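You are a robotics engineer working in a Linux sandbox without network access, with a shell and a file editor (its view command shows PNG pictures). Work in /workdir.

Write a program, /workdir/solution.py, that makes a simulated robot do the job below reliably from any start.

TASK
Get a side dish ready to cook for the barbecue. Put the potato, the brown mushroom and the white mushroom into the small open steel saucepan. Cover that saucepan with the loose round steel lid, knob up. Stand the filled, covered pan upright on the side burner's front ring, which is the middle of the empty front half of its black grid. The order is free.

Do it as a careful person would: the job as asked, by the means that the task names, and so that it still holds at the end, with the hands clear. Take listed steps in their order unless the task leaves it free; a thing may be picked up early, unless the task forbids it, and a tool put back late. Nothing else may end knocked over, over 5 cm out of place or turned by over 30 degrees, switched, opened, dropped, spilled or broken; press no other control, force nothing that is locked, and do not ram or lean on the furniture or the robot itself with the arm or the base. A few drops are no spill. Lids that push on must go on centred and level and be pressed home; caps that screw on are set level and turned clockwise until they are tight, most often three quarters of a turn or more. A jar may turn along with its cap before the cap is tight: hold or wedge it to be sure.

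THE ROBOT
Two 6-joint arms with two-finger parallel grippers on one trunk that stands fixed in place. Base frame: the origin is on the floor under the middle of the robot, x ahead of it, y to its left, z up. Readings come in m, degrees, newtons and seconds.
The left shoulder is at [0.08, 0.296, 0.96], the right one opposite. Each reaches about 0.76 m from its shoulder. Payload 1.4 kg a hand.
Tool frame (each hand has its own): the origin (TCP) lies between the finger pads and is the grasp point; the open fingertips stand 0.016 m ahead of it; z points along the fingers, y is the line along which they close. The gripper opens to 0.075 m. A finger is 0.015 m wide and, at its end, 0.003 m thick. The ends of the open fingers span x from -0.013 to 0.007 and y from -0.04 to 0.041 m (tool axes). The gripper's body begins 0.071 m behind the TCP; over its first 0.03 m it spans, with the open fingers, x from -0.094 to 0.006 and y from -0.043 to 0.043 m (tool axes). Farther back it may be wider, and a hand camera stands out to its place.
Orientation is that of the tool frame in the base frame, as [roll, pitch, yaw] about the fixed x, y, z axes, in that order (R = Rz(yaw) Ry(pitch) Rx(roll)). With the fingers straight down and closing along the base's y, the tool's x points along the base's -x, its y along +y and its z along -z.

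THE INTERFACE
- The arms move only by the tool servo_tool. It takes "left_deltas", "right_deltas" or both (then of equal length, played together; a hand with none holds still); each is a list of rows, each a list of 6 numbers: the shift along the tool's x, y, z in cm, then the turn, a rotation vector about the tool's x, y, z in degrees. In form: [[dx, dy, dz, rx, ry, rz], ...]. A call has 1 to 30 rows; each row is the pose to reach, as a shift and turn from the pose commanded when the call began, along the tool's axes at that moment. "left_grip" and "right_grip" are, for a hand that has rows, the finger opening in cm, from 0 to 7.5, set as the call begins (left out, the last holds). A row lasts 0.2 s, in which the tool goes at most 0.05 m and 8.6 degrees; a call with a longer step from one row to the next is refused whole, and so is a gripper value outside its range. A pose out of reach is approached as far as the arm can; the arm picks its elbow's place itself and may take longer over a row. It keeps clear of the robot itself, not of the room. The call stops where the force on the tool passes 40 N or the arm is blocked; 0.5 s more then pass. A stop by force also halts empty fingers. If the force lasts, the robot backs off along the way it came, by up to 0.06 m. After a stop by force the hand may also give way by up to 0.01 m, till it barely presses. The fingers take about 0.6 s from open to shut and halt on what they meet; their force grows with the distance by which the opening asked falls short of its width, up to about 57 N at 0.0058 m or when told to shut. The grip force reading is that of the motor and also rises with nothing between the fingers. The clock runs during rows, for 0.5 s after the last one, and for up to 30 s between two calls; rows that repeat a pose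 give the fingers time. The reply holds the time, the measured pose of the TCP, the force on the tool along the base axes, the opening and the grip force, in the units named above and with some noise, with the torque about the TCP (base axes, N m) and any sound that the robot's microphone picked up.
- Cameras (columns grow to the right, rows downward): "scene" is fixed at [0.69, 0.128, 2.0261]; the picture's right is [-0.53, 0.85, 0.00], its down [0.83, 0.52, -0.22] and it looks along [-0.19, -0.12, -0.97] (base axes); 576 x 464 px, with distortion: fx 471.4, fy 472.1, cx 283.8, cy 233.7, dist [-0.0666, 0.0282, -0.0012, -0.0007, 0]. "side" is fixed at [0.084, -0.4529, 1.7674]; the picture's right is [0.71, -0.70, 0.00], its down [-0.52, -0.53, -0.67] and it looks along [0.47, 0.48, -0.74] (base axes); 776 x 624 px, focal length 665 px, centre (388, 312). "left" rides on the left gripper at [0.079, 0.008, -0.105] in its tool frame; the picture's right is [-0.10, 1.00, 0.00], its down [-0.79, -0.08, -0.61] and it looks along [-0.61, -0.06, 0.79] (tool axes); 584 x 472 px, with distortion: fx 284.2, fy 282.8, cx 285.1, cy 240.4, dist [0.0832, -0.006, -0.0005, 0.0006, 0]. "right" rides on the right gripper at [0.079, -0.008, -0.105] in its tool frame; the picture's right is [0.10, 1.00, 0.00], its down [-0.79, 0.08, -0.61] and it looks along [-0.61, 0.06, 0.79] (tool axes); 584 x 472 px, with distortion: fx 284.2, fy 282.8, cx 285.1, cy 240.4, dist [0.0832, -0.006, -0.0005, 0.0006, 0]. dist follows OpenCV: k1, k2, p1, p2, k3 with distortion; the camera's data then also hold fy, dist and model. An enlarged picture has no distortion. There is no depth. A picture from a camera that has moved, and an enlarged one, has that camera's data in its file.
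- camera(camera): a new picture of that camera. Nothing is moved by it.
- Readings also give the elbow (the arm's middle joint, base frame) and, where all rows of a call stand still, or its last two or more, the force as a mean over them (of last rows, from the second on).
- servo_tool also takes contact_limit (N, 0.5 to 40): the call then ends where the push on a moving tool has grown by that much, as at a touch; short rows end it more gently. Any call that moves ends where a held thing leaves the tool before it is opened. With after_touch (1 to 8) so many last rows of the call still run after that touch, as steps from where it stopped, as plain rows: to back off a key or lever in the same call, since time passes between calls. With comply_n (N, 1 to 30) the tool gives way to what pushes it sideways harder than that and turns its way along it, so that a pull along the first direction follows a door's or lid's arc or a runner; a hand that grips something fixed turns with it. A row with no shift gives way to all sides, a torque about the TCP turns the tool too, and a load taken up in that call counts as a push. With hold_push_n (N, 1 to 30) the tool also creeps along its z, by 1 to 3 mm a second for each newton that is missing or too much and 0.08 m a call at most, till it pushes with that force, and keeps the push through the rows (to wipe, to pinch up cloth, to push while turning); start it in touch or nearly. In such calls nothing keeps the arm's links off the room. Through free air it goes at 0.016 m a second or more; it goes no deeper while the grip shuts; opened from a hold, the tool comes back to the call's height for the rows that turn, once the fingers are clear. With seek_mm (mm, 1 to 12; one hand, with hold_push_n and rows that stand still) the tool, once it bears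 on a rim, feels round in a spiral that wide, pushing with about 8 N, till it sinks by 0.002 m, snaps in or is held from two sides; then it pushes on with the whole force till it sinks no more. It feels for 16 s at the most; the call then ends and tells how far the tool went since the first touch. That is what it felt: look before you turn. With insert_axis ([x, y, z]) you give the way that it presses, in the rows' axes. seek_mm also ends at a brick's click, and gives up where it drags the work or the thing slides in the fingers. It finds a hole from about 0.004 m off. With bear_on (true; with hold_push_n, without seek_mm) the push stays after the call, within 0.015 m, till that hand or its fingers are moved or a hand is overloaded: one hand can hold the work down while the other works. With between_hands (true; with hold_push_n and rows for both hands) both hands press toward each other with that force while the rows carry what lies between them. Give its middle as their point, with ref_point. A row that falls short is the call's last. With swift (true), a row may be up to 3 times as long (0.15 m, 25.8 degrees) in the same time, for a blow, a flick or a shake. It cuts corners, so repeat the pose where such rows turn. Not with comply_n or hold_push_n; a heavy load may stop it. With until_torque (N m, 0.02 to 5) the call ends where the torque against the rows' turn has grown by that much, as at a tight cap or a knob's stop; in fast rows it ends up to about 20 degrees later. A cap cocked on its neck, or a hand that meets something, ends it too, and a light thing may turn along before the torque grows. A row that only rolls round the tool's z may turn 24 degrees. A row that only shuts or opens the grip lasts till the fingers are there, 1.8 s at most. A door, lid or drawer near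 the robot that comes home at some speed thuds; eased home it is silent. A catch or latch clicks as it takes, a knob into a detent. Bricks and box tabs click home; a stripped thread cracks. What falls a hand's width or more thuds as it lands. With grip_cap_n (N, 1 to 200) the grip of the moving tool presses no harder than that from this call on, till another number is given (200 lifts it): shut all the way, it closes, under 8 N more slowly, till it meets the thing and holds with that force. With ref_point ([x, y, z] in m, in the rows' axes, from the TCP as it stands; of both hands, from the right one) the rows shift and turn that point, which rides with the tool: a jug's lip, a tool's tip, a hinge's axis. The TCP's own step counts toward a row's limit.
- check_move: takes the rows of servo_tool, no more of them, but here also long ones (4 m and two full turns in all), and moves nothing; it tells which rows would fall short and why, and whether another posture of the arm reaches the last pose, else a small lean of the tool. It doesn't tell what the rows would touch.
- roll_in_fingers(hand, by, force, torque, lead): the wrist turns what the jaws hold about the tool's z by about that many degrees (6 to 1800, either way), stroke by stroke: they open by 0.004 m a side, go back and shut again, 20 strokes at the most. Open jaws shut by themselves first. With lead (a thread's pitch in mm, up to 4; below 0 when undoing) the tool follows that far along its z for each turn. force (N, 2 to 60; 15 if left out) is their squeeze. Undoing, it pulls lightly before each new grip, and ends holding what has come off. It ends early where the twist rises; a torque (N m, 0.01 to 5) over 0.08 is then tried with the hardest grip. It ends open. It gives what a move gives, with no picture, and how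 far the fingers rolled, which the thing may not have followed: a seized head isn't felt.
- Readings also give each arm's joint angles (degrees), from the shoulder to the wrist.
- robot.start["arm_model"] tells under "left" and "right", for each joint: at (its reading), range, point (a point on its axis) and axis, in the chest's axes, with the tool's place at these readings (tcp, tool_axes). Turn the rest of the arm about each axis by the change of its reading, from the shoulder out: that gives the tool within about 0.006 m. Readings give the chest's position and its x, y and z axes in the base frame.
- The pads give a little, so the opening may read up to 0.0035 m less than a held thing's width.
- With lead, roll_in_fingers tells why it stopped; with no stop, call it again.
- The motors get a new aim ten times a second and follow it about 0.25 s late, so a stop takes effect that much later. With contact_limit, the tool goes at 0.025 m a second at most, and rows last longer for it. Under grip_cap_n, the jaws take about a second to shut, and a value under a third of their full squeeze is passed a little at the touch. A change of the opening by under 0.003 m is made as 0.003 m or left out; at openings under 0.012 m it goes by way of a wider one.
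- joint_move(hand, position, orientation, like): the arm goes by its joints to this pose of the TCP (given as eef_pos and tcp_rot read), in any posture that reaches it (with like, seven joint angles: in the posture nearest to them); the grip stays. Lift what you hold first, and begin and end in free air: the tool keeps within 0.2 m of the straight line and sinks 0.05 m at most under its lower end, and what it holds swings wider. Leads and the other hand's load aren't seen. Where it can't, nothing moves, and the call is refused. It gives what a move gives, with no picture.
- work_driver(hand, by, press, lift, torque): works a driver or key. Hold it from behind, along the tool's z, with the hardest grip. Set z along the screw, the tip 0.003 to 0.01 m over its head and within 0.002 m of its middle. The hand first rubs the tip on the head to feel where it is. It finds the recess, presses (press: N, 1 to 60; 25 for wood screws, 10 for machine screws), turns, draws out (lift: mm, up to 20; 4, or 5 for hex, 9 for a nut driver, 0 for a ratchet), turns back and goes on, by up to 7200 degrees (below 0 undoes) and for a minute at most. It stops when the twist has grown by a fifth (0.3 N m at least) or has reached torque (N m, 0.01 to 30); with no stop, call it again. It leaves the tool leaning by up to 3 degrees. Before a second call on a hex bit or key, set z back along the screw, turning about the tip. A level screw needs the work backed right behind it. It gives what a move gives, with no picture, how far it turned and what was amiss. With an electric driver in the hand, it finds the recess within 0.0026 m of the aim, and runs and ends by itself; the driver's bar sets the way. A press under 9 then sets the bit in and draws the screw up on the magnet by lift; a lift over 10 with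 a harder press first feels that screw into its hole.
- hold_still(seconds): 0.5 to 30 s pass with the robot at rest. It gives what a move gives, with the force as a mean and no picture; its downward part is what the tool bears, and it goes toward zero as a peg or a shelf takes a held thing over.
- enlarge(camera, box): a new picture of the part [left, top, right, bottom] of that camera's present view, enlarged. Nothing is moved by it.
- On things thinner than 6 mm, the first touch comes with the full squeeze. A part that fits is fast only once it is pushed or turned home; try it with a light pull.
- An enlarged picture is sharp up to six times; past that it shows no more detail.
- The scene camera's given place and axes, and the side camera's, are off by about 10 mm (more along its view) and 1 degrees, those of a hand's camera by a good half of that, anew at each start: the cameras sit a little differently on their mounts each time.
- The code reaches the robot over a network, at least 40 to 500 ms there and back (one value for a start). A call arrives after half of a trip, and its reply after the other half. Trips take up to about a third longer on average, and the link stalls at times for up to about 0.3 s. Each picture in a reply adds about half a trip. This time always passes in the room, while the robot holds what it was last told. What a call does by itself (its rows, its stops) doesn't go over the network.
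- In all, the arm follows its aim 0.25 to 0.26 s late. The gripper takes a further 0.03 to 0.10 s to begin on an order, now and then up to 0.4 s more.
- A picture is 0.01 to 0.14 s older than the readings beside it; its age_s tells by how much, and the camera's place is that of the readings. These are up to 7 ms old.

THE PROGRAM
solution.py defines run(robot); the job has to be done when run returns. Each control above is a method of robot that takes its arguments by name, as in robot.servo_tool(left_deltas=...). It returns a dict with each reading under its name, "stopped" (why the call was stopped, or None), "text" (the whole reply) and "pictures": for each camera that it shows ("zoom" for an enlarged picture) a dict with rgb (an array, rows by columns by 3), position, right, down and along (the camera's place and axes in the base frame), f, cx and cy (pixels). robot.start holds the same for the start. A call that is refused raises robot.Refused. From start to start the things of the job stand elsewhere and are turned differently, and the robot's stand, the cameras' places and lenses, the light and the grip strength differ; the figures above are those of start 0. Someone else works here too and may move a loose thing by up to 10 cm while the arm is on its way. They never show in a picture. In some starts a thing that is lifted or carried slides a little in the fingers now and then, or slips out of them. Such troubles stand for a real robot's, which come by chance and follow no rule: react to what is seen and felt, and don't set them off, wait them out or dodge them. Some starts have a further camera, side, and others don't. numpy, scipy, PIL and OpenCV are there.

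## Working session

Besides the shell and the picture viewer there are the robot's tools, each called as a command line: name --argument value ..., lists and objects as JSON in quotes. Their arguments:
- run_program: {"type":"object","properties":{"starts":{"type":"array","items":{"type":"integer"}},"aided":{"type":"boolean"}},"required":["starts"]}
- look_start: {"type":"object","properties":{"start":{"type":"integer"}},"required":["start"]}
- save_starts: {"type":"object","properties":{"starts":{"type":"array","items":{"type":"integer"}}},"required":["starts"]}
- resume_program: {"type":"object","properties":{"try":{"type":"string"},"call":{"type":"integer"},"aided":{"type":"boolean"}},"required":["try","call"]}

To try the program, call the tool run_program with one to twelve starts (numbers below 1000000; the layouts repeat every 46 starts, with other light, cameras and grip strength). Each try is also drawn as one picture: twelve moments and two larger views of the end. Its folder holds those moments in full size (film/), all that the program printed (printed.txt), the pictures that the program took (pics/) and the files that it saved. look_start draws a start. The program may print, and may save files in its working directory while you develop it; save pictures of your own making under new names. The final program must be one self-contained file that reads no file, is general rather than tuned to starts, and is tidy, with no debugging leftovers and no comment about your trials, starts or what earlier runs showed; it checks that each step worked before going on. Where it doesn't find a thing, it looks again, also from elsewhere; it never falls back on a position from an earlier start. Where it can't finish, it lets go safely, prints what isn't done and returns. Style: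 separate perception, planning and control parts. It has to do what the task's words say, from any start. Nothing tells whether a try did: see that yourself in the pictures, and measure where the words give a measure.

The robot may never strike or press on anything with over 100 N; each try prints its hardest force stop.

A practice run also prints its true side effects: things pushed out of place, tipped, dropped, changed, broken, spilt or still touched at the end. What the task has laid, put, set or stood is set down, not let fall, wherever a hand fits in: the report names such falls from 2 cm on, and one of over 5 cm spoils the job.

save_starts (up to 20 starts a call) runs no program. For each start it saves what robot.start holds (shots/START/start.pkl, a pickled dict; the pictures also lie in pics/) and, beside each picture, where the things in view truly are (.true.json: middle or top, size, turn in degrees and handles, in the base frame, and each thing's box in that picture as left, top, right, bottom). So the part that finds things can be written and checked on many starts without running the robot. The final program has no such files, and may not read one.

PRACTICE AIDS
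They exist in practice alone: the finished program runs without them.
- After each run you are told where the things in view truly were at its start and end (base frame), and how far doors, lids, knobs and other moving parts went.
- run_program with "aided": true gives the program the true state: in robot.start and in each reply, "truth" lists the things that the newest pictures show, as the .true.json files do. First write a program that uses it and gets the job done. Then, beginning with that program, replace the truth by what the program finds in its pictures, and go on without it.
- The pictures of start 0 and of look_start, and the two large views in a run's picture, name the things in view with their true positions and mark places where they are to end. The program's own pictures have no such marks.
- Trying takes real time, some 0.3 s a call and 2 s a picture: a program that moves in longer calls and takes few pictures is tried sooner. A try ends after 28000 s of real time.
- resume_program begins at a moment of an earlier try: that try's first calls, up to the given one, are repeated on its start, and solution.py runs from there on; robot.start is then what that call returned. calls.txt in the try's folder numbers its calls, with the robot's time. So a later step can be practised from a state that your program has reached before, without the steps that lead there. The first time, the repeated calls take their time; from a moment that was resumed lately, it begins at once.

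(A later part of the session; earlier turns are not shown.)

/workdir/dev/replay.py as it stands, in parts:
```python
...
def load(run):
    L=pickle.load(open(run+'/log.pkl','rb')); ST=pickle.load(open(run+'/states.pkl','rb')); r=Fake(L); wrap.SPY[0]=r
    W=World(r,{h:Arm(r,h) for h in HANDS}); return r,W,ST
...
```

```bash
cd /workdir && cat > solution.py <<'EOF'
import time
def run(robot):
    sg=[1]
    def g(ask,cap,n=2,move=False):
        sg[0]*=-1
        rows=[[0,0,0,0,0,sg[0]*.3*(k+1)*move] for k in range(n)]
        o=robot.servo_tool(right_deltas=rows,right_grip=ask,grip_cap_n=cap); return '%.1f/%.1f'%(1000*o['right_gripper_width'],o['right_grip_force']),o['clock']
    def h():
        o=robot.hold_still(seconds=.5); return '%.1f/%.1f'%(1000*o['right_gripper_width'],o['right_grip_force'])
    for cap in (1,2,4,7):
        out=[]
        for n in (1,2,3,4,5,6,8,10):
            _,t0=g(7.5,200); s,t1=g(0,cap,n,True); out.append('%.1fs %s'%(t1-t0,s))
        print(cap,*out,sep=' | ')
    g(7.5,200); print(g(0,2,1,True)); time.sleep(3); print(h())
    for cap in (200,2):
      for ask in (4.95,4.9,4.85,4.8,4.75,4.7,4.65,4.6):
        out=[]
        for wide in (5.6,5.6,5.4,5.4,7.1,7.1):
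            g(wide,200); out.append(g(ask,cap)[0])
        print(cap,ask,*out,h())
EOF
```

```text
(no output)
```

run_program --starts '[0]' --aided true

```text
start 0: the program ran to its end; ended at 357 s after 275 calls; force stops 0; side effects: none; picture: runs/022_start0/film.png
truly, at the start (base frame, m): mushroom middle [0.488, 0.047, 0.942], turned -45.0 degrees; small saucepan middle [0.441, -0.084, 0.986], turned -167.0 degrees; mushroom middle [0.566, 0.065, 0.942], turned -45.0 degrees; potato middle [0.557, -0.204, 0.946], turned -45.0 degrees; small saucepan lid middle [0.663, -0.38, 0.939], turned -9.0 degrees; front ring top [0.528, 0.297, 0.948], turned -77.0 degrees; side burner igniter button middle [0.355, 0.283, 0.828], slid to -0.0 (shut 0.0, open 0.005); rear ring knob middle [0.355, 0.219, 0.766], turned to 0.0 degrees (shut 0.0, open 180.0); front ring knob middle [0.327, 0.34, 0.761], turned to 0.0 degrees (shut 0.0, open 180.0); side burner drip tray middle [0.533, 0.309, 0.65], slid to 0.0 (shut 0.0, open 0.36); pan support middle [0.696, 0.346, 0.911], turned -77.0 degrees
truly, at the end (base frame, m): mushroom middle [0.488, 0.047, 0.942], turned -45.0 degrees; small saucepan middle [0.441, -0.084, 0.986], turned -167.0 degrees; mushroom middle [0.566, 0.065, 0.942], turned -45.0 degrees; potato middle [0.557, -0.204, 0.946], turned -45.0 degrees; small saucepan lid middle [0.663, -0.38, 0.939], turned -9.0 degrees; front ring top [0.528, 0.297, 0.948], turned -77.0 degrees; side burner igniter button middle [0.355, 0.283, 0.828], slid to -0.0 (shut 0.0, open 0.005); rear ring knob middle [0.355, 0.219, 0.766], turned to 0.0 degrees (shut 0.0, open 180.0); front ring knob middle [0.327, 0.34, 0.761], turned to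 0.0 degrees (shut 0.0, open 180.0); side burner drip tray middle [0.533, 0.309, 0.65], slid to 0.0 (shut 0.0, open 0.36); pan support middle [0.696, 0.346, 0.911], turned -77.0 degrees
truly, parts that move: side burner igniter button slides from 0 (shut) to 5 (open) mm: -0 at the start, -0 to -0 on the way, -0 at the end; rear ring knob turns from 0 (shut) to 180 (open) degrees: 0 at the start, 0 to 0 on the way, 0 at the end; front ring knob turns from 0 (shut) to 180 (open) degrees: 0 at the start, 0 to 0 on the way, 0 at the end; side burner drip tray slides from 0 (shut) to 360 (open) mm: 0 at the start, 0 to 0 on the way, 0 at the end
1 | 1.3s 59.0/0.0 | 1.0s 63.1/0.1 | 1.1s 60.4/0.0 | 1.3s 57.0/0.0 | 1.7s 51.2/0.1 | 1.8s 50.0/0.0 | 2.2s 45.1/0.0 | 2.6s 38.9/0.1
2 | 1.2s 62.2/0.0 | 1.0s 63.1/0.0 | 1.2s 60.2/0.0 | 1.3s 55.9/0.1 | 1.5s 54.1/0.1 | 2.0s 47.9/0.0 | 2.2s 45.1/0.1 | 2.8s 33.3/0.1
4 | 1.4s 57.0/0.0 | 1.3s 57.1/0.1 | 1.3s 57.0/0.0 | 1.5s 54.2/0.0 | 1.7s 51.0/0.0 | 1.9s 48.3/0.2 | 2.2s 42.2/0.0 | 2.6s 38.9/0.1
7 | 0.9s 63.2/0.1 | 1.9s 47.4/0.0 | 1.3s 57.0/0.1 | 1.3s 57.3/0.1 | 2.2s 45.1/0.1 | 1.9s 47.9/0.0 | 2.1s 45.1/0.1 | 2.7s 36.0/0.1
('62.1/0.2', 95.2)
0.0/10.3
200 4.95 49.1/0.1 49.1/0.1 49.1/0.1 49.1/0.0 49.1/0.0 49.1/0.1 49.1/0.0
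200 4.9 49.1/0.1 49.1/0.1 49.1/0.2 49.1/0.0 49.1/0.0 49.1/0.0 49.1/0.0
200 4.85 48.1/0.0 48.1/0.0 48.1/0.0 48.1/0.0 48.1/0.1 48.1/0.0 48.1/0.0
200 4.8 48.1/0.0 48.1/0.1 48.1/0.0 48.1/0.0 48.1/0.0 48.1/0.1 48.1/0.0
200 4.75 47.1/0.0 47.1/0.1 47.1/0.1 47.1/0.0 47.1/0.1 47.1/0.0 47.1/0.0
200 4.7 47.1/0.1 47.1/0.0 47.1/0.1 47.1/0.2 47.1/0.0 47.1/0.0 47.1/0.1
200 4.65 46.1/0.1 46.1/0.1 46.1/0.0 46.1/0.0 46.1/0.0 46.1/0.1 46.1/0.0
200 4.6 46.1/0.0 46.1/0.2 46.1/0.1 46.1/0.1 46.1/0.1 46.1/0.1 46.1/0.0
2 4.95 50.2/0.0 50.2/0.1 48.3/0.0 50.2/0.0 49.1/0.1 49.1/0.1 49.1/0.1
2 4.9 47.3/0.0 49.1/0.0 47.3/0.0 48.3/0.0 49.1/0.0 49.1/0.0 49.1/0.1
2 4.85 49.1/0.0 49.1/0.0 47.3/0.0 47.3/0.1 49.1/0.1 49.1/0.0 49.1/0.1
2 4.8 46.2/0.1 47.3/0.1 47.3/0.0 47.3/0.1 46.2/0.1 46.2/0.0 46.2/0.0
2 4.75 46.2/0.0 46.2/0.1 47.3/0.1 48.3/0.1 47.3/0.2 46.2/0.0 46.2/0.0
2 4.7 46.2/0.1 47.3/0.0 47.3/0.1 47.3/0.0 46.2/0.1 46.2/0.1 46.2/0.0
2 4.65 46.2/0.1 46.2/0.1 47.3/0.1 45.2/0.0 46.2/0.1 46.2/0.0 46.2/0.0
2 4.6 44.4/0.0 44.4/0.0 45.2/0.1 44.4/0.1 46.2/0.0 46.2/0.1 46.2/0.1
```

```bash
cd /workdir && cat > dev/gx.py <<'EOF'
class G:
    def __init__(s,robot,hand): s.r,s.h=robot,hand
    def f(s,o): s.w,s.gf=1000*o[s.h+'_gripper_width'],o[s.h+'_grip_force']; return '%.1f/%.1f'%(s.w,s.gf)
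    def g(s,ask,cap,n=2): return s.f(s.r.servo_tool(**{s.h+'_deltas':[[0]*6]*n,s.h+'_grip':ask/10},grip_cap_n=cap))
    def hold(s,t=.5): return s.f(s.r.hold_still(seconds=t))
EOF
cat > solution.py <<'EOF'
import sys; sys.path.insert(0,'/workdir/dev')
from gx import G
def run(robot):
    g=G(robot,'left')
    for wide,ask,cap in ((56,47,2),(53,47,2),(50,47,2),(56,47,4),(56,47,7)):
        out=[]
        for k in range(6):
            g.g(wide,200); out.append(g.g(ask,cap)+'>'+g.hold())
        print(wide,ask,cap,*out)
EOF
```

```text
(no output)
```

resume_program --try "016_start1" --call 63 --aided true

```text
start 1: the program ran to its end; ended at 295 s after 90 calls; force stops 0; side effects: mushroom broken; picture: runs/023_start1/film.png
truly, at the start (base frame, m): mushroom middle [0.578, 0.038, 0.942], turned -90.0 degrees; small saucepan middle [0.453, -0.022, 0.986], turned 148.0 degrees; mushroom middle [0.646, -0.005, 0.942], turned -90.0 degrees; potato middle [0.464, -0.236, 0.946], turned 5.0 degrees; small saucepan lid middle [0.529, -0.397, 0.939], turned -68.0 degrees; front ring top [0.783, 0.187, 0.948], turned -122.0 degrees; side burner igniter button middle [0.651, 0.299, 0.828], slid to -0.0 (shut 0.0, open 0.005); rear ring knob middle [0.606, 0.253, 0.766], turned to 0.0 degrees (shut 0.0, open 180.0)
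truly, at the end (base frame, m): mushroom middle [0.579, 0.038, 0.942], turned -90.0 degrees; small saucepan middle [0.453, -0.022, 0.986], turned 148.0 degrees; mushroom middle [0.646, -0.005, 0.942], turned -90.0 degrees; potato middle [0.529, -0.09, 0.95], turned 14.0 degrees; small saucepan lid middle [0.529, -0.397, 0.939], turned -68.0 degrees; front ring top [0.783, 0.187, 0.948], turned -122.0 degrees; rear ring knob middle [0.606, 0.253, 0.766], turned to 0.0 degrees (shut 0.0, open 180.0); side burner igniter button middle [0.651, 0.299, 0.828], slid to -0.0 (shut 0.0, open 0.005); pan support middle [0.937, 0.103, 0.911], turned -122.0 degrees; front ring knob middle [0.671, 0.359, 0.761], turned to 0.0 degrees (shut 0.0, open 180.0); side burner drip tray middle [0.795, 0.191, 0.65], slid to 0.0 (shut 0.0, open 0.36)
truly, parts that move: side burner igniter button slides from 0 (shut) to 5 (open) mm: -0 at the start, -0 to -0 on the way, -0 at the end; rear ring knob turns from 0 (shut) to 180 (open) degrees: 0 at the start, 0 to 0 on the way, 0 at the end; front ring knob turns from 0 (shut) to 180 (open) degrees: 0 at the start, 0 to 0 on the way, 0 at the end; side burner drip tray slides from 0 (shut) to 360 (open) mm: 0 at the start, 0 to 0 on the way, 0 at the end
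56 47 2 46.6/3.2>46.6/3.7 46.4/4.0>46.6/3.5 46.4/3.2>46.4/3.1 47.0/2.9>47.0/2.7 46.6/3.5>46.6/2.6 47.2/2.0>47.2/2.6
53 47 2 46.8/2.8>46.8/3.3 47.0/0.0>47.0/0.0 45.9/0.2>45.9/0.0 47.0/0.0>47.0/0.0 45.9/0.0>45.9/0.1 45.9/0.1>45.9/0.0
50 47 2 45.9/0.0>45.9/0.1 45.9/0.0>45.9/0.2 45.9/0.0>45.9/0.0 47.0/0.1>47.0/0.1 47.0/0.1>47.0/0.0 45.9/0.1>45.9/0.2
56 47 4 47.0/0.0>47.0/0.1 46.1/0.0>46.1/0.2 46.1/0.0>46.1/0.0 47.0/0.1>47.0/0.0 46.1/0.0>46.1/0.0 46.1/0.0>46.1/0.0
56 47 7 47.0/0.0>47.0/0.1 46.1/0.0>46.1/0.0 46.1/0.1>46.1/0.1 46.1/0.0>46.1/0.0 46.1/0.1>46.1/0.0 46.1/0.1>46.1/0.1
```

```bash
cd /workdir && cat > solution.py <<'EOF'
import collections
def run(robot):
    sg=[1]
    def g(ask,cap,n=2,move=False):
        sg[0]*=-1 if move else 1
        rows=[[0,0,0,0,0,sg[0]*.3*(k+1)*move] for k in range(n)]
        o=robot.servo_tool(right_deltas=rows,left_deltas=rows,right_grip=ask/10,left_grip=ask/10,grip_cap_n=cap); return [int(round(1000*o[h+'_gripper_width'])) for h in('left','right')]
    for wide,ask,cap in ((53,47,2),(56,47,2),(50,47,200),(53,47,200),(71,47,200)):
        a,b=collections.Counter(),collections.Counter()
        for k in range(40):
            a.update(g(wide,200,1,True)); g(wide,200,2); b.update(g(ask,cap,1,True)); g(ask,cap,2)
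        print(wide,ask,cap,'open',sorted(a.items()),'close',sorted(b.items()))
EOF
```

```text
(no output)
```

run_program --starts '[0]' --aided true

```text
start 0: the program ran to its end; ended at 859 s after 800 calls; force stops 0; side effects: none; picture: runs/024_start0/film.png
truly, at the start (base frame, m): mushroom middle [0.488, 0.047, 0.942], turned -45.0 degrees; small saucepan middle [0.441, -0.084, 0.986], turned -167.0 degrees; mushroom middle [0.566, 0.065, 0.942], turned -45.0 degrees; potato middle [0.557, -0.204, 0.946], turned -45.0 degrees; small saucepan lid middle [0.663, -0.38, 0.939], turned -9.0 degrees; front ring top [0.528, 0.297, 0.948], turned -77.0 degrees; side burner igniter button middle [0.355, 0.283, 0.828], slid to -0.0 (shut 0.0, open 0.005); rear ring knob middle [0.355, 0.219, 0.766], turned to 0.0 degrees (shut 0.0, open 180.0); front ring knob middle [0.327, 0.34, 0.761], turned to 0.0 degrees (shut 0.0, open 180.0); side burner drip tray middle [0.533, 0.309, 0.65], slid to 0.0 (shut 0.0, open 0.36); pan support middle [0.696, 0.346, 0.911], turned -77.0 degrees
truly, at the end (base frame, m): mushroom middle [0.488, 0.047, 0.942], turned -45.0 degrees; small saucepan middle [0.441, -0.084, 0.986], turned -167.0 degrees; mushroom middle [0.566, 0.065, 0.942], turned -45.0 degrees; potato middle [0.557, -0.204, 0.946], turned -45.0 degrees; small saucepan lid middle [0.663, -0.38, 0.939], turned -9.0 degrees; front ring top [0.528, 0.297, 0.948], turned -77.0 degrees; side burner igniter button middle [0.355, 0.283, 0.828], slid to -0.0 (shut 0.0, open 0.005); rear ring knob middle [0.355, 0.219, 0.766], turned to 0.0 degrees (shut 0.0, open 180.0); front ring knob middle [0.327, 0.34, 0.761], turned to 0.0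 degrees (shut 0.0, open 180.0); side burner drip tray middle [0.533, 0.309, 0.65], slid to 0.0 (shut 0.0, open 0.36); pan support middle [0.696, 0.346, 0.911], turned -77.0 degrees
truly, parts that move: side burner igniter button slides from 0 (shut) to 5 (open) mm: -0 at the start, -0 to -0 on the way, -0 at the end; rear ring knob turns from 0 (shut) to 180 (open) degrees: 0 at the start, 0 to 0 on the way, 0 at the end; front ring knob turns from 0 (shut) to 180 (open) degrees: 0 at the start, 0 to 0 on the way, 0 at the end; side burner drip tray slides from 0 (shut) to 360 (open) mm: 0 at the start, 0 to 0 on the way, 0 at the end
53 47 2 open [(52, 6), (53, 67), (54, 7)] close [(46, 59), (47, 21)]
56 47 2 open [(56, 80)] close [(46, 42), (47, 37), (48, 1)]
50 47 200 open [(50, 80)] close [(47, 80)]
53 47 200 open [(53, 80)] close [(47, 80)]
71 47 200 open [(71, 80)] close [(47, 80)]
```

```bash
cd /workdir && cat > solution.py <<'EOF'
import pickle
def run(robot):
    sg=[1]; out={}
    def g(ask,cap,n=1,move=True):
        sg[0]*=-1 if move else 1
        rows=[[0,0,0,0,0,sg[0]*.3*move] for k in range(n)]
        k={} if ask is None else dict(right_grip=ask/10,grip_cap_n=cap)
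        o=robot.servo_tool(right_deltas=rows,**k); return o['clock'],round(1000*o['right_gripper_width'],1),o['right_grip_force']
    g(56,200,2,False)
    for ask in (47,46,45,44,43,42,41,40,39): g(56,200,2,False); print(ask,g(ask,200,2,False)[1:],g(None,0,3)[1:])
    for wide,ask,cap in ((56,0,4),(56,0,1),(56,44,2),(56,44,200),(56,44,7)):
        for k in range(30):
            t0=g(wide,200,1,False)[0]; s=[g(ask,cap,1+k%4)]+[g(None,0) for _ in range(3)]
            out.setdefault((wide,ask,cap),[]).append([(round(t-t0,1),w,f) for t,w,f in s])
    pickle.dump(out,open('g.pkl','wb'))
EOF
```

```text
(no output)
```

resume_program --try "012_start0" --call 71 --aided true

```text
start 0: the program ran to its end; ended at 868 s after 778 calls; force stops 0; side effects: mushroom broken; picture: runs/025_start0/film.png
truly, at the start (base frame, m): mushroom middle [0.488, 0.047, 0.942], turned -45.0 degrees; small saucepan middle [0.441, -0.084, 0.986], turned -167.0 degrees; mushroom middle [0.566, 0.065, 0.942], turned -45.0 degrees; potato middle [0.557, -0.204, 0.946], turned -45.0 degrees; small saucepan lid middle [0.663, -0.38, 0.939], turned -9.0 degrees; front ring top [0.528, 0.297, 0.948], turned -77.0 degrees; side burner igniter button middle [0.355, 0.283, 0.828], slid to -0.0 (shut 0.0, open 0.005); rear ring knob middle [0.355, 0.219, 0.766], turned to 0.0 degrees (shut 0.0, open 180.0); front ring knob middle [0.327, 0.34, 0.761], turned to 0.0 degrees (shut 0.0, open 180.0); side burner drip tray middle [0.533, 0.309, 0.65], slid to 0.0 (shut 0.0, open 0.36); pan support middle [0.696, 0.346, 0.911], turned -77.0 degrees
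truly, at the end (base frame, m): mushroom middle [0.492, 0.046, 0.942], turned -44.0 degrees; small saucepan middle [0.442, -0.084, 0.986], turned -167.0 degrees; mushroom middle [0.566, 0.065, 0.942], turned -45.0 degrees; potato middle [0.551, -0.078, 0.95], turned 49.0 degrees; small saucepan lid middle [0.663, -0.38, 0.939], turned -9.0 degrees; front ring top [0.528, 0.297, 0.948], turned -77.0 degrees; rear ring knob middle [0.355, 0.219, 0.766], turned to 0.0 degrees (shut 0.0, open 180.0); side burner igniter button middle [0.355, 0.283, 0.828], slid to -0.0 (shut 0.0, open 0.005); front ring knob middle [0.327, 0.34, 0.761], turned to 0.0 degrees (shut 0.0, open 180.0); pan support middle [0.696, 0.346, 0.911], turned -77.0 degrees; side burner drip tray middle [0.533, 0.309, 0.65], slid to 0.0 (shut 0.0, open 0.36)
truly, parts that move: side burner igniter button slides from 0 (shut) to 5 (open) mm: -0 at the start, -0 to -0 on the way, -0 at the end; rear ring knob turns from 0 (shut) to 180 (open) degrees: 0 at the start, 0 to 0 on the way, 0 at the end; front ring knob turns from 0 (shut) to 180 (open) degrees: 0 at the start, 0 to 0 on the way, 0 at the end; side burner drip tray slides from 0 (shut) to 360 (open) mm: 0 at the start, 0 to 0 on the way, 0 at the end
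47 (47.3, 1.8) (47.3, 2.0)
46 (45.6, 5.7) (45.7, 5.8)
45 (45.7, 6.0) (45.7, 5.7)
44 (45.1, 8.3) (45.1, 8.1)
43 (42.2, 14.8) (42.2, 14.8)
42 (41.8, 0.7) (41.8, 0.0)
41 (41.0, 0.1) (41.0, 0.4)
40 (40.1, 0.8) (40.1, 1.2)
39 (38.2, 5.3) (38.2, 5.0)
```

```bash
cd /workdir && python3 - <<'EOF'
import pickle
D=pickle.load(open('runs/025_start0/g.pkl','rb'))
for k,v in D.items():
    print(k)
    for s in v[:30 if k[1]==0 else 4]: print('   ',' '.join('%.1f:%.1f/%.1f'%x for x in s))
EOF
```

```text
(56, 0, 4)
    1.2:41.1/0.2 2.0:38.9/3.7 2.8:38.9/3.7 3.5:38.9/3.0
    1.0:42.8/0.1 1.7:38.2/6.1 2.5:38.2/4.9 3.3:38.2/5.3
    1.2:41.3/0.1 2.0:38.9/3.5 2.7:38.9/3.5 3.5:38.9/3.6
    1.3:40.1/1.7 2.1:38.2/5.1 2.9:38.2/4.8 3.7:38.2/5.0
    0.9:44.4/0.1 1.7:38.9/3.9 2.4:38.9/3.7 3.2:38.9/2.7
    1.5:40.5/2.1 2.3:38.2/5.4 3.1:38.2/5.4 3.8:38.2/5.8
    1.3:39.9/8.9 2.1:38.9/3.5 2.8:38.9/3.2 3.6:38.9/3.4
    1.7:38.4/5.9 2.5:38.2/5.4 3.2:38.2/5.6 4.0:38.2/5.6
    1.2:40.6/1.4 2.0:38.4/4.9 2.8:38.4/5.1 3.5:38.4/4.9
    1.2:41.5/0.0 2.0:38.9/3.1 2.7:38.9/3.4 3.5:38.9/3.3
    1.1:41.0/0.0 1.9:38.2/5.0 2.6:38.2/5.2 3.4:38.2/5.6
    1.4:39.3/8.0 2.2:38.4/4.0 3.0:38.4/5.1 3.7:38.4/5.0
    1.5:39.1/7.0 2.2:38.6/5.0 3.0:38.6/4.0 3.8:38.6/4.4
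    1.0:42.7/0.1 2.3:38.1/6.2 3.1:38.1/5.6 3.8:38.1/5.9
    1.1:40.6/2.5 1.9:38.2/5.9 2.7:38.4/5.4 3.5:38.4/5.1
    1.4:39.6/10.4 2.2:38.4/4.8 2.9:38.4/4.8 3.7:38.4/4.6
    1.5:41.5/0.0 2.3:39.1/3.0 3.1:39.1/3.4 3.8:39.1/3.6
    1.0:43.2/0.1 1.8:38.2/5.3 2.5:38.2/5.7 3.3:38.2/5.1
    1.3:40.6/1.5 2.1:38.4/4.6 2.9:38.4/5.2 3.6:38.4/4.8
    1.4:39.4/5.5 2.1:38.9/2.5 2.9:38.9/3.0 3.8:38.9/3.2
    1.1:41.1/0.0 1.8:38.8/3.9 2.6:38.8/3.6 3.4:38.8/4.2
    1.0:42.7/0.1 1.7:37.7/10.7 3.0:37.7/7.7 3.8:37.7/8.3
    1.1:40.5/3.9 1.9:37.6/8.5 2.7:37.7/7.7 3.4:37.7/7.6
    1.4:39.1/6.4 2.2:38.8/3.8 2.9:38.8/4.1 3.7:38.8/4.1
    1.2:40.3/3.5 2.0:37.4/18.1 2.8:37.7/7.4 3.5:37.7/7.8
    1.0:42.8/0.1 1.7:37.7/10.0 3.0:37.7/7.2 3.8:37.7/7.2
    1.1:41.0/0.0 1.9:38.6/4.3 2.7:38.6/4.6 3.4:38.6/4.4
    1.3:40.1/2.9 2.7:37.7/7.2 3.5:37.7/7.7 4.2:37.7/7.2
    1.3:40.3/2.4 2.0:37.6/8.5 3.3:37.6/7.8 4.1:37.6/8.1
    1.2:40.8/0.7 1.9:38.6/4.7 2.7:38.6/4.6 3.5:38.6/4.5
(56, 0, 1)
    1.3:40.6/1.0 2.1:37.9/7.0 3.5:37.6/6.6 4.3:38.1/6.0
    0.9:44.0/0.0 1.7:38.8/3.9 2.5:38.8/4.3 3.2:38.8/4.2
    1.2:40.5/3.9 1.9:39.9/1.7 2.7:39.9/0.5 3.5:39.9/0.8
    1.6:38.8/3.8 2.4:38.8/3.8 3.2:38.8/4.1 3.9:38.8/3.7
    1.4:39.1/6.4 2.1:38.6/4.4 2.9:38.6/4.2 3.6:38.6/4.2
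    1.0:42.7/0.1 1.7:39.9/1.1 2.5:39.9/1.2 3.3:39.9/1.6
    1.4:39.3/7.3 2.2:38.6/4.3 3.0:38.6/3.9 3.7:38.6/4.5
    1.4:40.6/0.7 2.2:38.4/4.4 2.9:38.4/4.9 3.7:38.4/4.9
    1.2:40.6/0.8 2.0:37.7/6.2 3.3:38.1/5.9 4.0:38.1/6.3
    1.0:44.0/0.1 1.7:38.8/3.8 2.5:38.8/3.6 3.3:38.8/4.0
    1.3:39.6/9.3 2.1:38.6/4.6 2.8:38.6/4.8 3.6:38.6/3.9
    1.4:39.9/2.5 2.1:39.9/1.4 2.9:39.9/1.3 3.6:39.9/1.4
    0.9:43.9/0.0 1.7:38.6/4.0 2.4:38.6/4.6 3.2:38.6/4.1
    0.9:42.8/0.1 1.7:39.9/1.6 2.5:39.9/1.4 3.2:39.9/1.6
    1.1:41.0/0.1 1.9:38.6/4.1 2.7:38.8/4.3 3.5:38.8/4.2
    1.3:40.6/0.2 2.1:38.4/4.4 2.9:38.4/4.2 3.7:38.4/5.1
    0.8:45.6/0.0 1.5:39.8/1.6 2.3:39.8/2.0 3.1:39.8/2.1
    1.0:43.2/0.1 1.8:39.9/1.0 2.5:39.9/1.7 3.3:39.9/1.3
    1.1:41.1/0.0 1.9:38.8/3.6 2.7:38.8/3.8 3.5:38.8/3.6
    1.4:40.1/1.7 2.1:39.9/0.6 2.9:39.9/1.2 3.7:39.9/1.5
    1.3:40.3/2.1 2.1:40.1/0.9 3.0:40.1/0.7 3.8:40.1/1.1
    1.0:43.2/0.1 1.8:40.3/0.3 2.5:40.3/0.7 3.3:40.3/0.6
    1.1:41.3/0.0 2.4:37.6/10.1 3.8:38.1/5.9 4.6:38.2/5.4
    1.4:39.4/5.6 2.1:38.8/3.8 2.9:38.8/3.1 3.6:38.8/3.4
    0.9:43.9/0.1 1.7:38.6/4.0 2.4:38.6/4.0 3.2:38.6/4.0
    1.2:40.3/3.8 2.0:39.9/1.7 2.8:39.9/1.7 3.5:39.9/1.7
    1.2:41.0/0.1 1.9:38.6/3.6 2.7:38.6/3.7 3.5:38.6/4.2
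    1.4:39.9/2.1 2.2:39.8/1.4 2.9:39.8/1.6 3.7:39.8/1.7
    1.4:40.3/2.5 2.1:39.9/1.3 2.9:39.9/1.0 3.7:39.9/1.4
    1.2:40.5/2.8 1.9:40.1/1.1 2.7:40.1/0.6 3.5:40.1/1.5
(56, 44, 2)
    0.8:46.1/0.1 1.6:44.2/0.0 2.3:44.2/0.1 3.1:44.2/0.1
    1.0:43.2/0.0 1.8:43.2/0.1 2.6:43.2/0.1 3.3:43.2/0.0
    1.1:44.2/0.1 1.9:44.2/0.1 2.7:44.2/0.1 3.5:44.2/0.0
    1.4:43.2/0.0 2.2:43.2/0.0 2.9:43.2/0.1 3.7:43.2/0.1
(56, 44, 200)
    1.2:44.4/0.0 2.0:44.4/0.0 2.8:44.4/0.0 3.5:44.4/0.0
    1.0:44.4/0.2 1.7:44.4/0.0 2.5:44.4/0.0 3.3:44.4/0.1
    1.2:44.4/0.0 2.0:44.4/0.1 2.7:44.4/0.1 3.5:44.4/0.0
    1.4:44.4/0.0 2.2:44.4/0.1 2.9:44.4/0.0 3.7:44.4/0.0
(56, 44, 7)
    0.9:44.4/0.1 1.6:44.4/0.0 2.4:44.4/0.0 3.2:44.4/0.1
    1.1:43.3/0.0 1.9:43.3/0.0 2.6:43.3/0.2 3.4:43.3/0.1
    1.1:43.3/0.1 1.9:43.3/0.1 2.7:43.3/0.1 3.4:43.3/0.1
    1.4:43.3/0.2 2.2:43.3/0.0 3.0:43.3/0.0 3.8:43.3/0.0
```

```bash
cd /workdir && cat > dev/gx.py <<'EOF'
import pickle
class G:
    def __init__(s,robot,hand): s.r,s.h,s.sg=robot,hand,1
    def g(s,ask=None,cap=None,n=1,move=True):
        s.sg*=-1 if move else 1
        k={s.h+'_deltas':[[0,0,0,0,0,s.sg*.3*move]]*n}
        if ask is not None: k[s.h+'_grip']=ask/10
        if cap is not None: k['grip_cap_n']=cap
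        o=s.r.servo_tool(**k); return o['clock'],round(1000*o[s.h+'_gripper_width'],1),o[s.h+'_grip_force']
    def trial(s,wide,ask,cap,more=2,open_cap=200):
        t0=s.g(wide,open_cap,1,False)[0]; a=[s.g(ask,cap)]+[s.g() for _ in range(more)]
        return [(round(t-t0,1),w,f) for t,w,f in a]
def show(a): return '>'.join('%.1f/%.1f'%x[1:] for x in a)
EOF
cat > solution.py <<'EOF'
import sys; sys.path.insert(0,'/workdir/dev')
from gx import *
def run(robot):
    g=G(robot,'right'); f=open('g.txt','w')
    for p in ((51,48,1),(51,48,200),(50,47,1),(50,47,3),(50,47,9),(50,47,200),(49,46,1),(49,46,3)):
        print(p,*[show(g.trial(*p)) for k in range(20)],file=f,flush=True)
EOF
```

```text
(no output)
```

resume_program --try "012_start0" --call 71 --aided true

```text
start 0: the program ran to its end; ended at 769 s after 640 calls; force stops 0; side effects: mushroom is still touched; picture: runs/026_start0/film.png
truly, at the start (base frame, m): mushroom middle [0.488, 0.047, 0.942], turned -45.0 degrees; small saucepan middle [0.441, -0.084, 0.986], turned -167.0 degrees; mushroom middle [0.566, 0.065, 0.942], turned -45.0 degrees; potato middle [0.557, -0.204, 0.946], turned -45.0 degrees; small saucepan lid middle [0.663, -0.38, 0.939], turned -9.0 degrees; front ring top [0.528, 0.297, 0.948], turned -77.0 degrees; side burner igniter button middle [0.355, 0.283, 0.828], slid to -0.0 (shut 0.0, open 0.005); rear ring knob middle [0.355, 0.219, 0.766], turned to 0.0 degrees (shut 0.0, open 180.0); front ring knob middle [0.327, 0.34, 0.761], turned to 0.0 degrees (shut 0.0, open 180.0); side burner drip tray middle [0.533, 0.309, 0.65], slid to 0.0 (shut 0.0, open 0.36); pan support middle [0.696, 0.346, 0.911], turned -77.0 degrees
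truly, at the end (base frame, m): mushroom middle [0.487, 0.045, 0.942], turned -45.0 degrees; small saucepan middle [0.442, -0.084, 0.986], turned -167.0 degrees; mushroom middle [0.566, 0.065, 0.942], turned -45.0 degrees; potato middle [0.551, -0.078, 0.95], turned 49.0 degrees; small saucepan lid middle [0.663, -0.38, 0.939], turned -9.0 degrees; front ring top [0.528, 0.297, 0.948], turned -77.0 degrees; rear ring knob middle [0.355, 0.219, 0.766], turned to 0.0 degrees (shut 0.0, open 180.0); side burner igniter button middle [0.355, 0.283, 0.828], slid to -0.0 (shut 0.0, open 0.005); front ring knob middle [0.327, 0.34, 0.761], turned to 0.0 degrees (shut 0.0, open 180.0); pan support middle [0.696, 0.346, 0.911], turned -77.0 degrees; side burner drip tray middle [0.533, 0.309, 0.65], slid to 0.0 (shut 0.0, open 0.36)
truly, parts that move: side burner igniter button slides from 0 (shut) to 5 (open) mm: -0 at the start, -0 to -0 on the way, -0 at the end; rear ring knob turns from 0 (shut) to 180 (open) degrees: 0 at the start, 0 to 0 on the way, 0 at the end; front ring knob turns from 0 (shut) to 180 (open) degrees: 0 at the start, 0 to 0 on the way, 0 at the end; side burner drip tray slides from 0 (shut) to 360 (open) mm: 0 at the start, 0 to 0 on the way, 0 at the end
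```

```bash
cd /workdir && cat runs/026_start0/g.txt
```

```text
(51, 48, 1) 47.1/1.2>47.3/2.6>47.3/1.6 47.4/1.7>47.4/1.6>47.4/2.0 49.1/0.0>46.7/3.3>46.7/2.2 47.1/1.9>47.1/2.5>47.1/2.5 47.4/1.7>47.4/1.8>47.4/1.1 47.6/1.1>47.6/1.4>47.6/1.7 46.9/2.0>46.9/2.2>46.9/2.2 47.3/1.5>47.3/1.4>47.3/1.2 48.5/0.7>48.5/1.1>48.5/0.9 47.6/1.5>47.6/1.5>47.6/1.4 47.8/1.0>47.8/1.4>47.8/1.0 47.9/0.7>47.9/0.5>47.9/1.1 48.1/0.3>48.1/0.6>48.1/0.1 48.3/0.5>48.3/0.4>48.3/0.4 47.4/0.9>47.4/2.0>47.4/1.3 47.6/1.5>47.6/1.3>47.8/1.6 46.9/2.3>46.9/2.3>46.9/2.2 47.3/1.9>47.3/1.2>47.3/1.0 48.5/0.4>48.5/0.3>48.5/0.5 47.6/1.6>47.6/0.8>47.6/1.4
(51, 48, 200) 47.8/0.5>47.8/1.2>47.8/0.5 47.9/1.0>47.9/1.1>47.9/0.6 48.1/0.5>48.1/0.3>48.1/0.8 48.3/0.5>48.3/0.5>48.3/0.3 47.8/0.0>47.8/0.0>47.8/0.1 47.8/0.1>47.8/0.1>47.8/0.1 47.8/0.0>47.8/0.0>47.8/0.0 47.8/0.0>47.8/0.0>47.8/0.0 47.8/0.1>47.8/0.2>47.8/0.1 47.8/0.0>47.8/0.1>47.8/0.0 47.8/0.0>47.8/0.1>47.8/0.0 47.8/0.0>47.8/0.0>47.8/0.1 47.8/0.1>47.8/0.1>47.8/0.0 47.8/0.1>47.8/0.0>47.8/0.1 47.8/0.0>47.8/0.1>47.8/0.1 47.8/0.1>47.8/0.2>47.8/0.1 47.8/0.0>47.8/0.1>47.8/0.1 47.8/0.2>47.8/0.0>47.8/0.2 47.8/0.0>47.8/0.1>47.8/0.0 47.8/0.0>47.8/0.1>47.8/0.1
(50, 47, 1) 46.7/0.1>46.7/0.1>46.7/0.1 45.9/1.0>45.9/1.1>45.7/0.6 45.9/0.5>45.9/0.0>45.9/0.1 46.9/0.1>46.9/0.0>46.9/0.1 46.1/0.4>46.1/0.2>46.1/0.4 46.1/0.2>46.1/0.5>46.1/0.3 46.1/0.7>46.1/0.3>46.1/0.3 46.1/0.0>46.1/0.2>46.1/0.5 46.1/0.1>46.1/0.0>46.1/0.1 47.1/0.1>47.1/0.0>47.1/0.0 47.1/0.0>47.1/0.1>47.1/0.0 46.1/0.0>46.1/0.0>46.1/0.1 47.1/0.1>47.1/0.0>47.1/0.0 46.1/0.1>46.1/0.0>46.1/0.1 46.1/0.0>46.1/0.1>46.1/0.0 46.1/0.0>46.1/0.0>46.1/0.1 47.1/0.0>47.1/0.1>47.1/0.0 46.1/0.0>46.1/0.1>46.1/0.2 46.1/0.0>46.1/0.1>46.1/0.0 46.1/0.1>46.1/0.0>46.1/0.0
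(50, 47, 3) 46.1/0.0>46.1/0.1>46.1/0.0 47.1/0.0>47.1/0.0>47.1/0.0 47.1/0.1>47.1/0.1>47.1/0.0 46.1/0.0>46.1/0.1>46.1/0.0 46.1/0.1>46.1/0.0>46.1/0.1 46.1/0.0>46.1/0.1>46.1/0.1 46.1/0.0>46.1/0.0>46.1/0.1 46.1/0.1>46.1/0.1>46.1/0.0 46.1/0.0>46.1/0.0>46.1/0.1 46.1/0.0>46.1/0.2>46.1/0.1 46.1/0.1>46.1/0.0>46.1/0.1 46.1/0.0>46.1/0.0>46.1/0.0 46.1/0.2>46.1/0.0>46.1/0.1 46.1/0.1>46.1/0.0>46.1/0.0 46.1/0.2>46.1/0.1>46.1/0.1 46.1/0.1>46.1/0.1>46.1/0.1 46.1/0.0>46.1/0.0>46.1/0.0 47.1/0.1>47.1/0.1>47.1/0.1 46.1/0.1>46.1/0.0>46.1/0.1 46.1/0.1>46.1/0.1>46.1/0.0
(50, 47, 9) 46.1/0.1>46.1/0.1>46.1/0.1 47.1/0.2>47.1/0.1>47.1/0.0 46.1/0.0>46.1/0.0>46.1/0.1 46.1/0.0>46.1/0.2>46.1/0.1 46.1/0.1>46.1/0.0>46.1/0.0 46.1/0.1>46.1/0.2>46.1/0.0 46.1/0.1>46.1/0.0>46.1/0.0 47.1/0.1>47.1/0.0>47.1/0.0 46.1/0.0>46.1/0.0>46.1/0.1 46.1/0.1>46.1/0.0>46.1/0.0 47.1/0.0>47.1/0.1>47.1/0.0 46.1/0.0>46.1/0.0>46.1/0.1 46.1/0.1>46.1/0.1>46.1/0.1 46.1/0.1>46.1/0.2>46.1/0.1 46.1/0.1>46.1/0.1>46.1/0.1 46.1/0.0>46.1/0.1>46.1/0.1 46.1/0.1>46.1/0.0>46.1/0.1 46.1/0.0>46.1/0.0>46.1/0.1 46.1/0.1>46.1/0.0>46.1/0.1 46.1/0.0>46.1/0.1>46.1/0.1
(50, 47, 200) 47.1/0.0>47.1/0.0>47.1/0.0 47.1/0.0>47.1/0.0>47.1/0.0 47.1/0.0>47.1/0.1>47.1/0.1 47.1/0.0>47.1/0.1>47.1/0.1 47.1/0.1>47.1/0.1>47.1/0.1 47.1/0.0>47.1/0.2>47.1/0.0 47.1/0.1>47.1/0.0>47.1/0.0 47.1/0.0>47.1/0.0>47.1/0.2 47.1/0.0>47.1/0.0>47.1/0.0 47.1/0.0>47.1/0.1>47.1/0.0 47.1/0.1>47.1/0.1>47.1/0.0 47.1/0.0>47.1/0.0>47.1/0.0 47.1/0.1>47.1/0.0>47.1/0.0 47.1/0.1>47.1/0.1>47.1/0.0 47.1/0.0>47.1/0.1>47.1/0.0 47.1/0.1>47.1/0.0>47.1/0.1 47.1/0.2>47.1/0.1>47.1/0.1 47.1/0.0>47.1/0.0>47.1/0.0 47.1/0.0>47.1/0.1>47.1/0.1 47.1/0.1>47.1/0.1>47.1/0.0
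(49, 46, 1) 46.1/0.2>46.1/0.0>46.1/0.0 46.1/0.1>46.1/0.1>46.1/0.0 45.2/1.3>45.2/1.0>45.2/0.8 46.2/0.0>46.2/0.0>46.2/0.0 45.4/0.8>45.6/0.9>45.4/0.7 46.4/0.2>46.4/0.1>46.4/0.1 45.6/0.7>45.6/0.8>45.6/0.5 44.9/1.7>44.9/1.2>44.9/1.4 45.9/0.5>45.9/0.3>45.9/0.8 45.2/0.9>45.2/1.2>45.2/1.8 45.2/0.8>45.2/0.4>45.2/1.4 46.2/0.1>46.2/0.0>46.2/0.0 46.2/0.1>46.2/0.0>46.2/0.0 45.6/0.9>45.6/1.0>45.6/0.8 45.6/0.4>45.6/0.2>45.6/0.4 44.9/1.5>44.9/1.9>44.9/2.1 45.1/1.7>45.1/1.6>45.1/1.4 45.2/1.2>45.2/1.3>45.2/1.0 45.4/0.4>45.4/0.8>45.4/0.8 45.6/0.6>45.6/0.0>45.6/1.0
(49, 46, 3) 45.6/0.4>45.6/0.7>45.6/0.2 45.7/0.5>45.7/0.2>45.7/0.0 45.1/1.3>45.1/1.7>45.1/1.2 45.2/1.0>45.2/1.5>45.2/0.5 45.2/1.5>45.4/0.9>45.2/0.8 45.6/0.6>45.6/1.2>45.6/0.2 45.6/0.7>45.6/0.4>45.6/0.0 44.9/1.9>44.9/1.3>44.9/1.3 46.1/0.6>46.1/0.2>46.1/0.7 46.1/0.2>46.1/0.1>46.1/0.1 46.1/0.5>46.1/0.4>46.1/0.5 45.2/1.4>45.2/0.9>45.2/1.1 45.4/0.5>45.4/1.2>45.4/0.8 45.6/0.8>45.6/0.7>45.6/1.0 44.9/2.0>44.9/1.3>44.9/1.7 45.1/1.1>45.1/1.3>45.1/0.8 45.2/0.8>45.2/1.1>45.2/1.2 45.4/0.6>45.4/1.2>45.4/0.7 45.6/0.6>45.6/1.0>45.6/1.2 45.6/0.6>45.6/0.5>45.6/0.4
```

```bash
cd /workdir && ls runs/025_start0/film runs/026_start0/film; python3 - <<'EOF'
import cv2,numpy as np
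ims=[cv2.imread('runs/%s/film.png'%r)[600:,640:] for r in('025_start0','026_start0')]
cv2.imwrite('/tmp/m.jpg',np.hstack(ims))
EOF
```

```text
runs/025_start0/film:
00_0s.png
01_33s.png
02_81s.png
03_104s.png
04_165s.png
05_230s.png
06_284s.png
07_390s.png
08_481s.png
09_593s.png
10_810s.png
11_868s.png

runs/026_start0/film:
00_164s.png
01_192s.png
02_213s.png
03_250s.png
04_293s.png
05_343s.png
06_381s.png
07_446s.png
08_521s.png
09_610s.png
10_677s.png
11_769s.png
```

View /tmp/m.jpg

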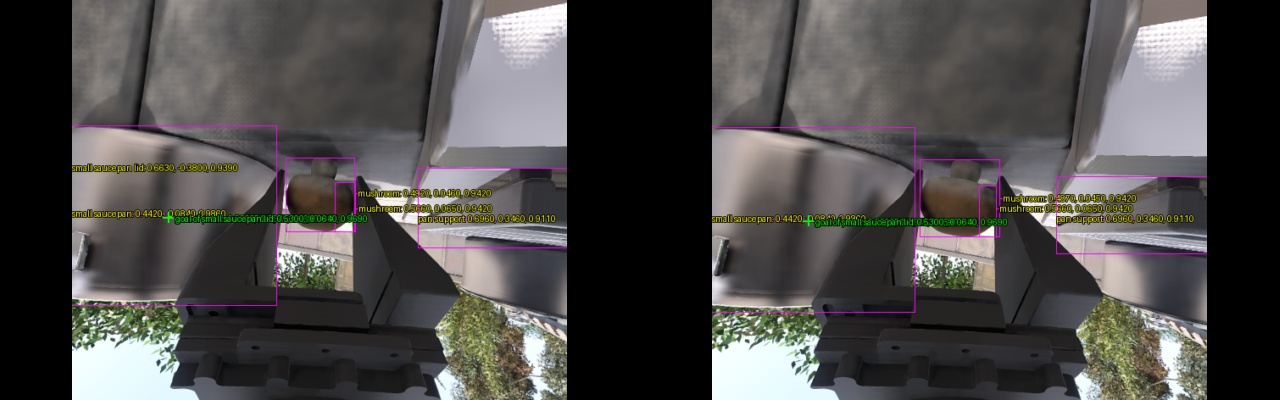

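```bash
cd /workdir; head -3 runs/026_start0/calls.txt; sed -n '160,175p' runs/026_start0/calls.txt; wc -l runs/026_start0/calls.txt
cat > solution.py <<'EOF'
import sys; sys.path.insert(0,'/workdir/dev')
from gx import *
def run(robot):
    g=G(robot,'right'); s=robot.start; print(s['right_gripper_width'],s['right_grip_force'],s['right_eef_pos'],s['right_tcp_rot'])
    print(g.g(60,200,3,False))
    for k in range(2): print(show(g.trial(50,47,1)))
EOF
```

```text
1 2.3 s servo_tool
2 4.5 s servo_tool
3 5.3 s joint_move
160 247.1 s servo_tool
161 247.9 s servo_tool
162 248.7 s servo_tool
163 249.4 s servo_tool
164 250.2 s servo_tool
165 251.5 s servo_tool
166 252.2 s servo_tool
167 253.0 s servo_tool
168 254.3 s servo_tool
169 255.6 s servo_tool
170 256.4 s servo_tool
171 257.2 s servo_tool
172 258.4 s servo_tool
173 259.7 s servo_tool
174 260.5 s servo_tool
175 261.3 s servo_tool
711 runs/026_start0/calls.txt
```

resume_program --try "026_start0" --call 167 --aided true

```text
start 0: the program ran to its end; ended at 261 s after 9 calls; force stops 0; side effects: mushroom is still touched; picture: runs/027_start0/film.png
truly, at the start (base frame, m): mushroom middle [0.488, 0.047, 0.942], turned -45.0 degrees; small saucepan middle [0.441, -0.084, 0.986], turned -167.0 degrees; mushroom middle [0.566, 0.065, 0.942], turned -45.0 degrees; potato middle [0.557, -0.204, 0.946], turned -45.0 degrees; small saucepan lid middle [0.663, -0.38, 0.939], turned -9.0 degrees; front ring top [0.528, 0.297, 0.948], turned -77.0 degrees; side burner igniter button middle [0.355, 0.283, 0.828], slid to -0.0 (shut 0.0, open 0.005); rear ring knob middle [0.355, 0.219, 0.766], turned to 0.0 degrees (shut 0.0, open 180.0); front ring knob middle [0.327, 0.34, 0.761],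 turned to 0.0 degrees (shut 0.0, open 180.0); side burner drip tray middle [0.533, 0.309, 0.65], slid to 0.0 (shut 0.0, open 0.36); pan support middle [0.696, 0.346, 0.911], turned -77.0 degrees
truly, at the end (base frame, m): mushroom middle [0.488, 0.045, 0.942], turned -45.0 degrees; small saucepan middle [0.442, -0.084, 0.986], turned -167.0 degrees; mushroom middle [0.566, 0.065, 0.942], turned -45.0 degrees; potato middle [0.551, -0.078, 0.95], turned 49.0 degrees; small saucepan lid middle [0.663, -0.38, 0.939], turned -9.0 degrees; front ring top [0.528, 0.297, 0.948], turned -77.0 degrees; rear ring knob middle [0.355, 0.219, 0.766], turned to 0.0 degrees (shut 0.0, open 180.0); side burner igniter button middle [0.355, 0.283, 0.828], slid to -0.0 (shut 0.0, open 0.005); front ring knob middle [0.327, 0.34, 0.761], turned to 0.0 degrees (shut 0.0, open 180.0); pan support middle [0.696, 0.346, 0.911], turned -77.0 degrees; side burner drip tray middle [0.533, 0.309, 0.65], slid to 0.0 (shut 0.0, open 0.36)
truly, parts that move: side burner igniter button slides from 0 (shut) to 5 (open) mm: -0 at the start, -0 to -0 on the way, -0 at the end; rear ring knob turns from 0 (shut) to 180 (open) degrees: 0 at the start, 0 to 0 on the way, 0 at the end; front ring knob turns from 0 (shut) to 180 (open) degrees: 0 at the start, 0 to 0 on the way, 0 at the end; side burner drip tray slides from 0 (shut) to 360 (open) mm: 0 at the start, 0 to 0 on the way, 0 at the end
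0.0483 0.9 [0.4874, 0.037, 0.9372] [-167.3, 45.3, -177.0]
(254.4, 60.2, 0.1)
47.4/1.2>47.4/2.1>47.4/1.5
47.6/1.1>47.6/1.6>47.6/1.0
```

```bash
cd /workdir && cat > solution.py <<'EOF'
import sys; sys.path.insert(0,'/workdir/dev')
from gx import *
def run(robot):
    g=G(robot,'right')
    print(g.g(51,200,1,False))
    print(g.g(60,200,3,False))
    for k in range(2): print(show(g.trial(50,47,1)))
EOF
```

```text
(no output)
```

resume_program --try "026_start0" --call 167 --aided true

```text
start 0: the program ran to its end; ended at 263 s after 10 calls; force stops 0; side effects: mushroom is still touched; picture: runs/028_start0/film.png
truly, at the start (base frame, m): mushroom middle [0.488, 0.047, 0.942], turned -45.0 degrees; small saucepan middle [0.441, -0.084, 0.986], turned -167.0 degrees; mushroom middle [0.566, 0.065, 0.942], turned -45.0 degrees; potato middle [0.557, -0.204, 0.946], turned -45.0 degrees; small saucepan lid middle [0.663, -0.38, 0.939], turned -9.0 degrees; front ring top [0.528, 0.297, 0.948], turned -77.0 degrees; side burner igniter button middle [0.355, 0.283, 0.828], slid to -0.0 (shut 0.0, open 0.005); rear ring knob middle [0.355, 0.219, 0.766], turned to 0.0 degrees (shut 0.0, open 180.0); front ring knob middle [0.327, 0.34, 0.761], turned to 0.0 degrees (shut 0.0, open 180.0); side burner drip tray middle [0.533, 0.309, 0.65], slid to 0.0 (shut 0.0, open 0.36); pan support middle [0.696, 0.346, 0.911], turned -77.0 degrees
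truly, at the end (base frame, m): mushroom middle [0.488, 0.045, 0.942], turned -45.0 degrees; small saucepan middle [0.442, -0.084, 0.986], turned -167.0 degrees; mushroom middle [0.566, 0.065, 0.942], turned -45.0 degrees; potato middle [0.551, -0.078, 0.95], turned 49.0 degrees; small saucepan lid middle [0.663, -0.38, 0.939], turned -9.0 degrees; front ring top [0.528, 0.297, 0.948], turned -77.0 degrees; rear ring knob middle [0.355, 0.219, 0.766], turned to 0.0 degrees (shut 0.0, open 180.0); side burner igniter button middle [0.355, 0.283, 0.828], slid to -0.0 (shut 0.0, open 0.005); front ring knob middle [0.327, 0.34, 0.761], turned to 0.0 degrees (shut 0.0, open 180.0); pan support middle [0.696, 0.346, 0.911], turned -77.0 degrees; side burner drip tray middle [0.533, 0.309, 0.65], slid to 0.0 (shut 0.0, open 0.36)
truly, parts that move: side burner igniter button slides from 0 (shut) to 5 (open) mm: -0 at the start, -0 to -0 on the way, -0 at the end; rear ring knob turns from 0 (shut) to 180 (open) degrees: 0 at the start, 0 to 0 on the way, 0 at the end; front ring knob turns from 0 (shut) to 180 (open) degrees: 0 at the start, 0 to 0 on the way, 0 at the end; side burner drip tray slides from 0 (shut) to 360 (open) mm: 0 at the start, 0 to 0 on the way, 0 at the end
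(254.3, 51.2, 0.1)
(255.6, 60.2, 0.1)
47.4/1.3>47.4/1.3>47.4/1.4
47.6/0.4>47.6/1.3>47.6/1.1
```

```bash
cd /workdir && cat > solution.py <<'EOF'
import collections
def run(robot):
    sg=[1]; t=[0]
    def g(ask,cap,n=1,move=True):
        sg[0]*=-1 if move else 1
        rows=[[0,0,sg[0]*.4*move,0,0,0] for k in range(n)]
        k={} if ask is None else dict(right_grip=ask/10,left_grip=ask/10,grip_cap_n=cap)
        o=robot.servo_tool(right_deltas=rows,left_deltas=rows,**k); dt=o['clock']-t[0]; t[0]=o['clock']
        return round(dt,1),[int(round(1000*o[h+'_gripper_width'])) for h in('left','right')]
    for wide,ask,cap in ((51,48,200),(56,48,200),(53,47,2)):
        a,b,T=collections.Counter(),collections.Counter(),collections.Counter()
        for k in range(100):
            a.update(g(wide,200)[1]); dt,w=g(ask,cap); b.update(w); T[dt]+=1
            if max(w)>ask+1 or min(w)<ask-1: print('   odd',dt,w,g(None,0))
        print(wide,ask,cap,'open',sorted(a.items()),'close',sorted(b.items()),'T',sorted(T.items()))
EOF
```

```text
(no output)
```

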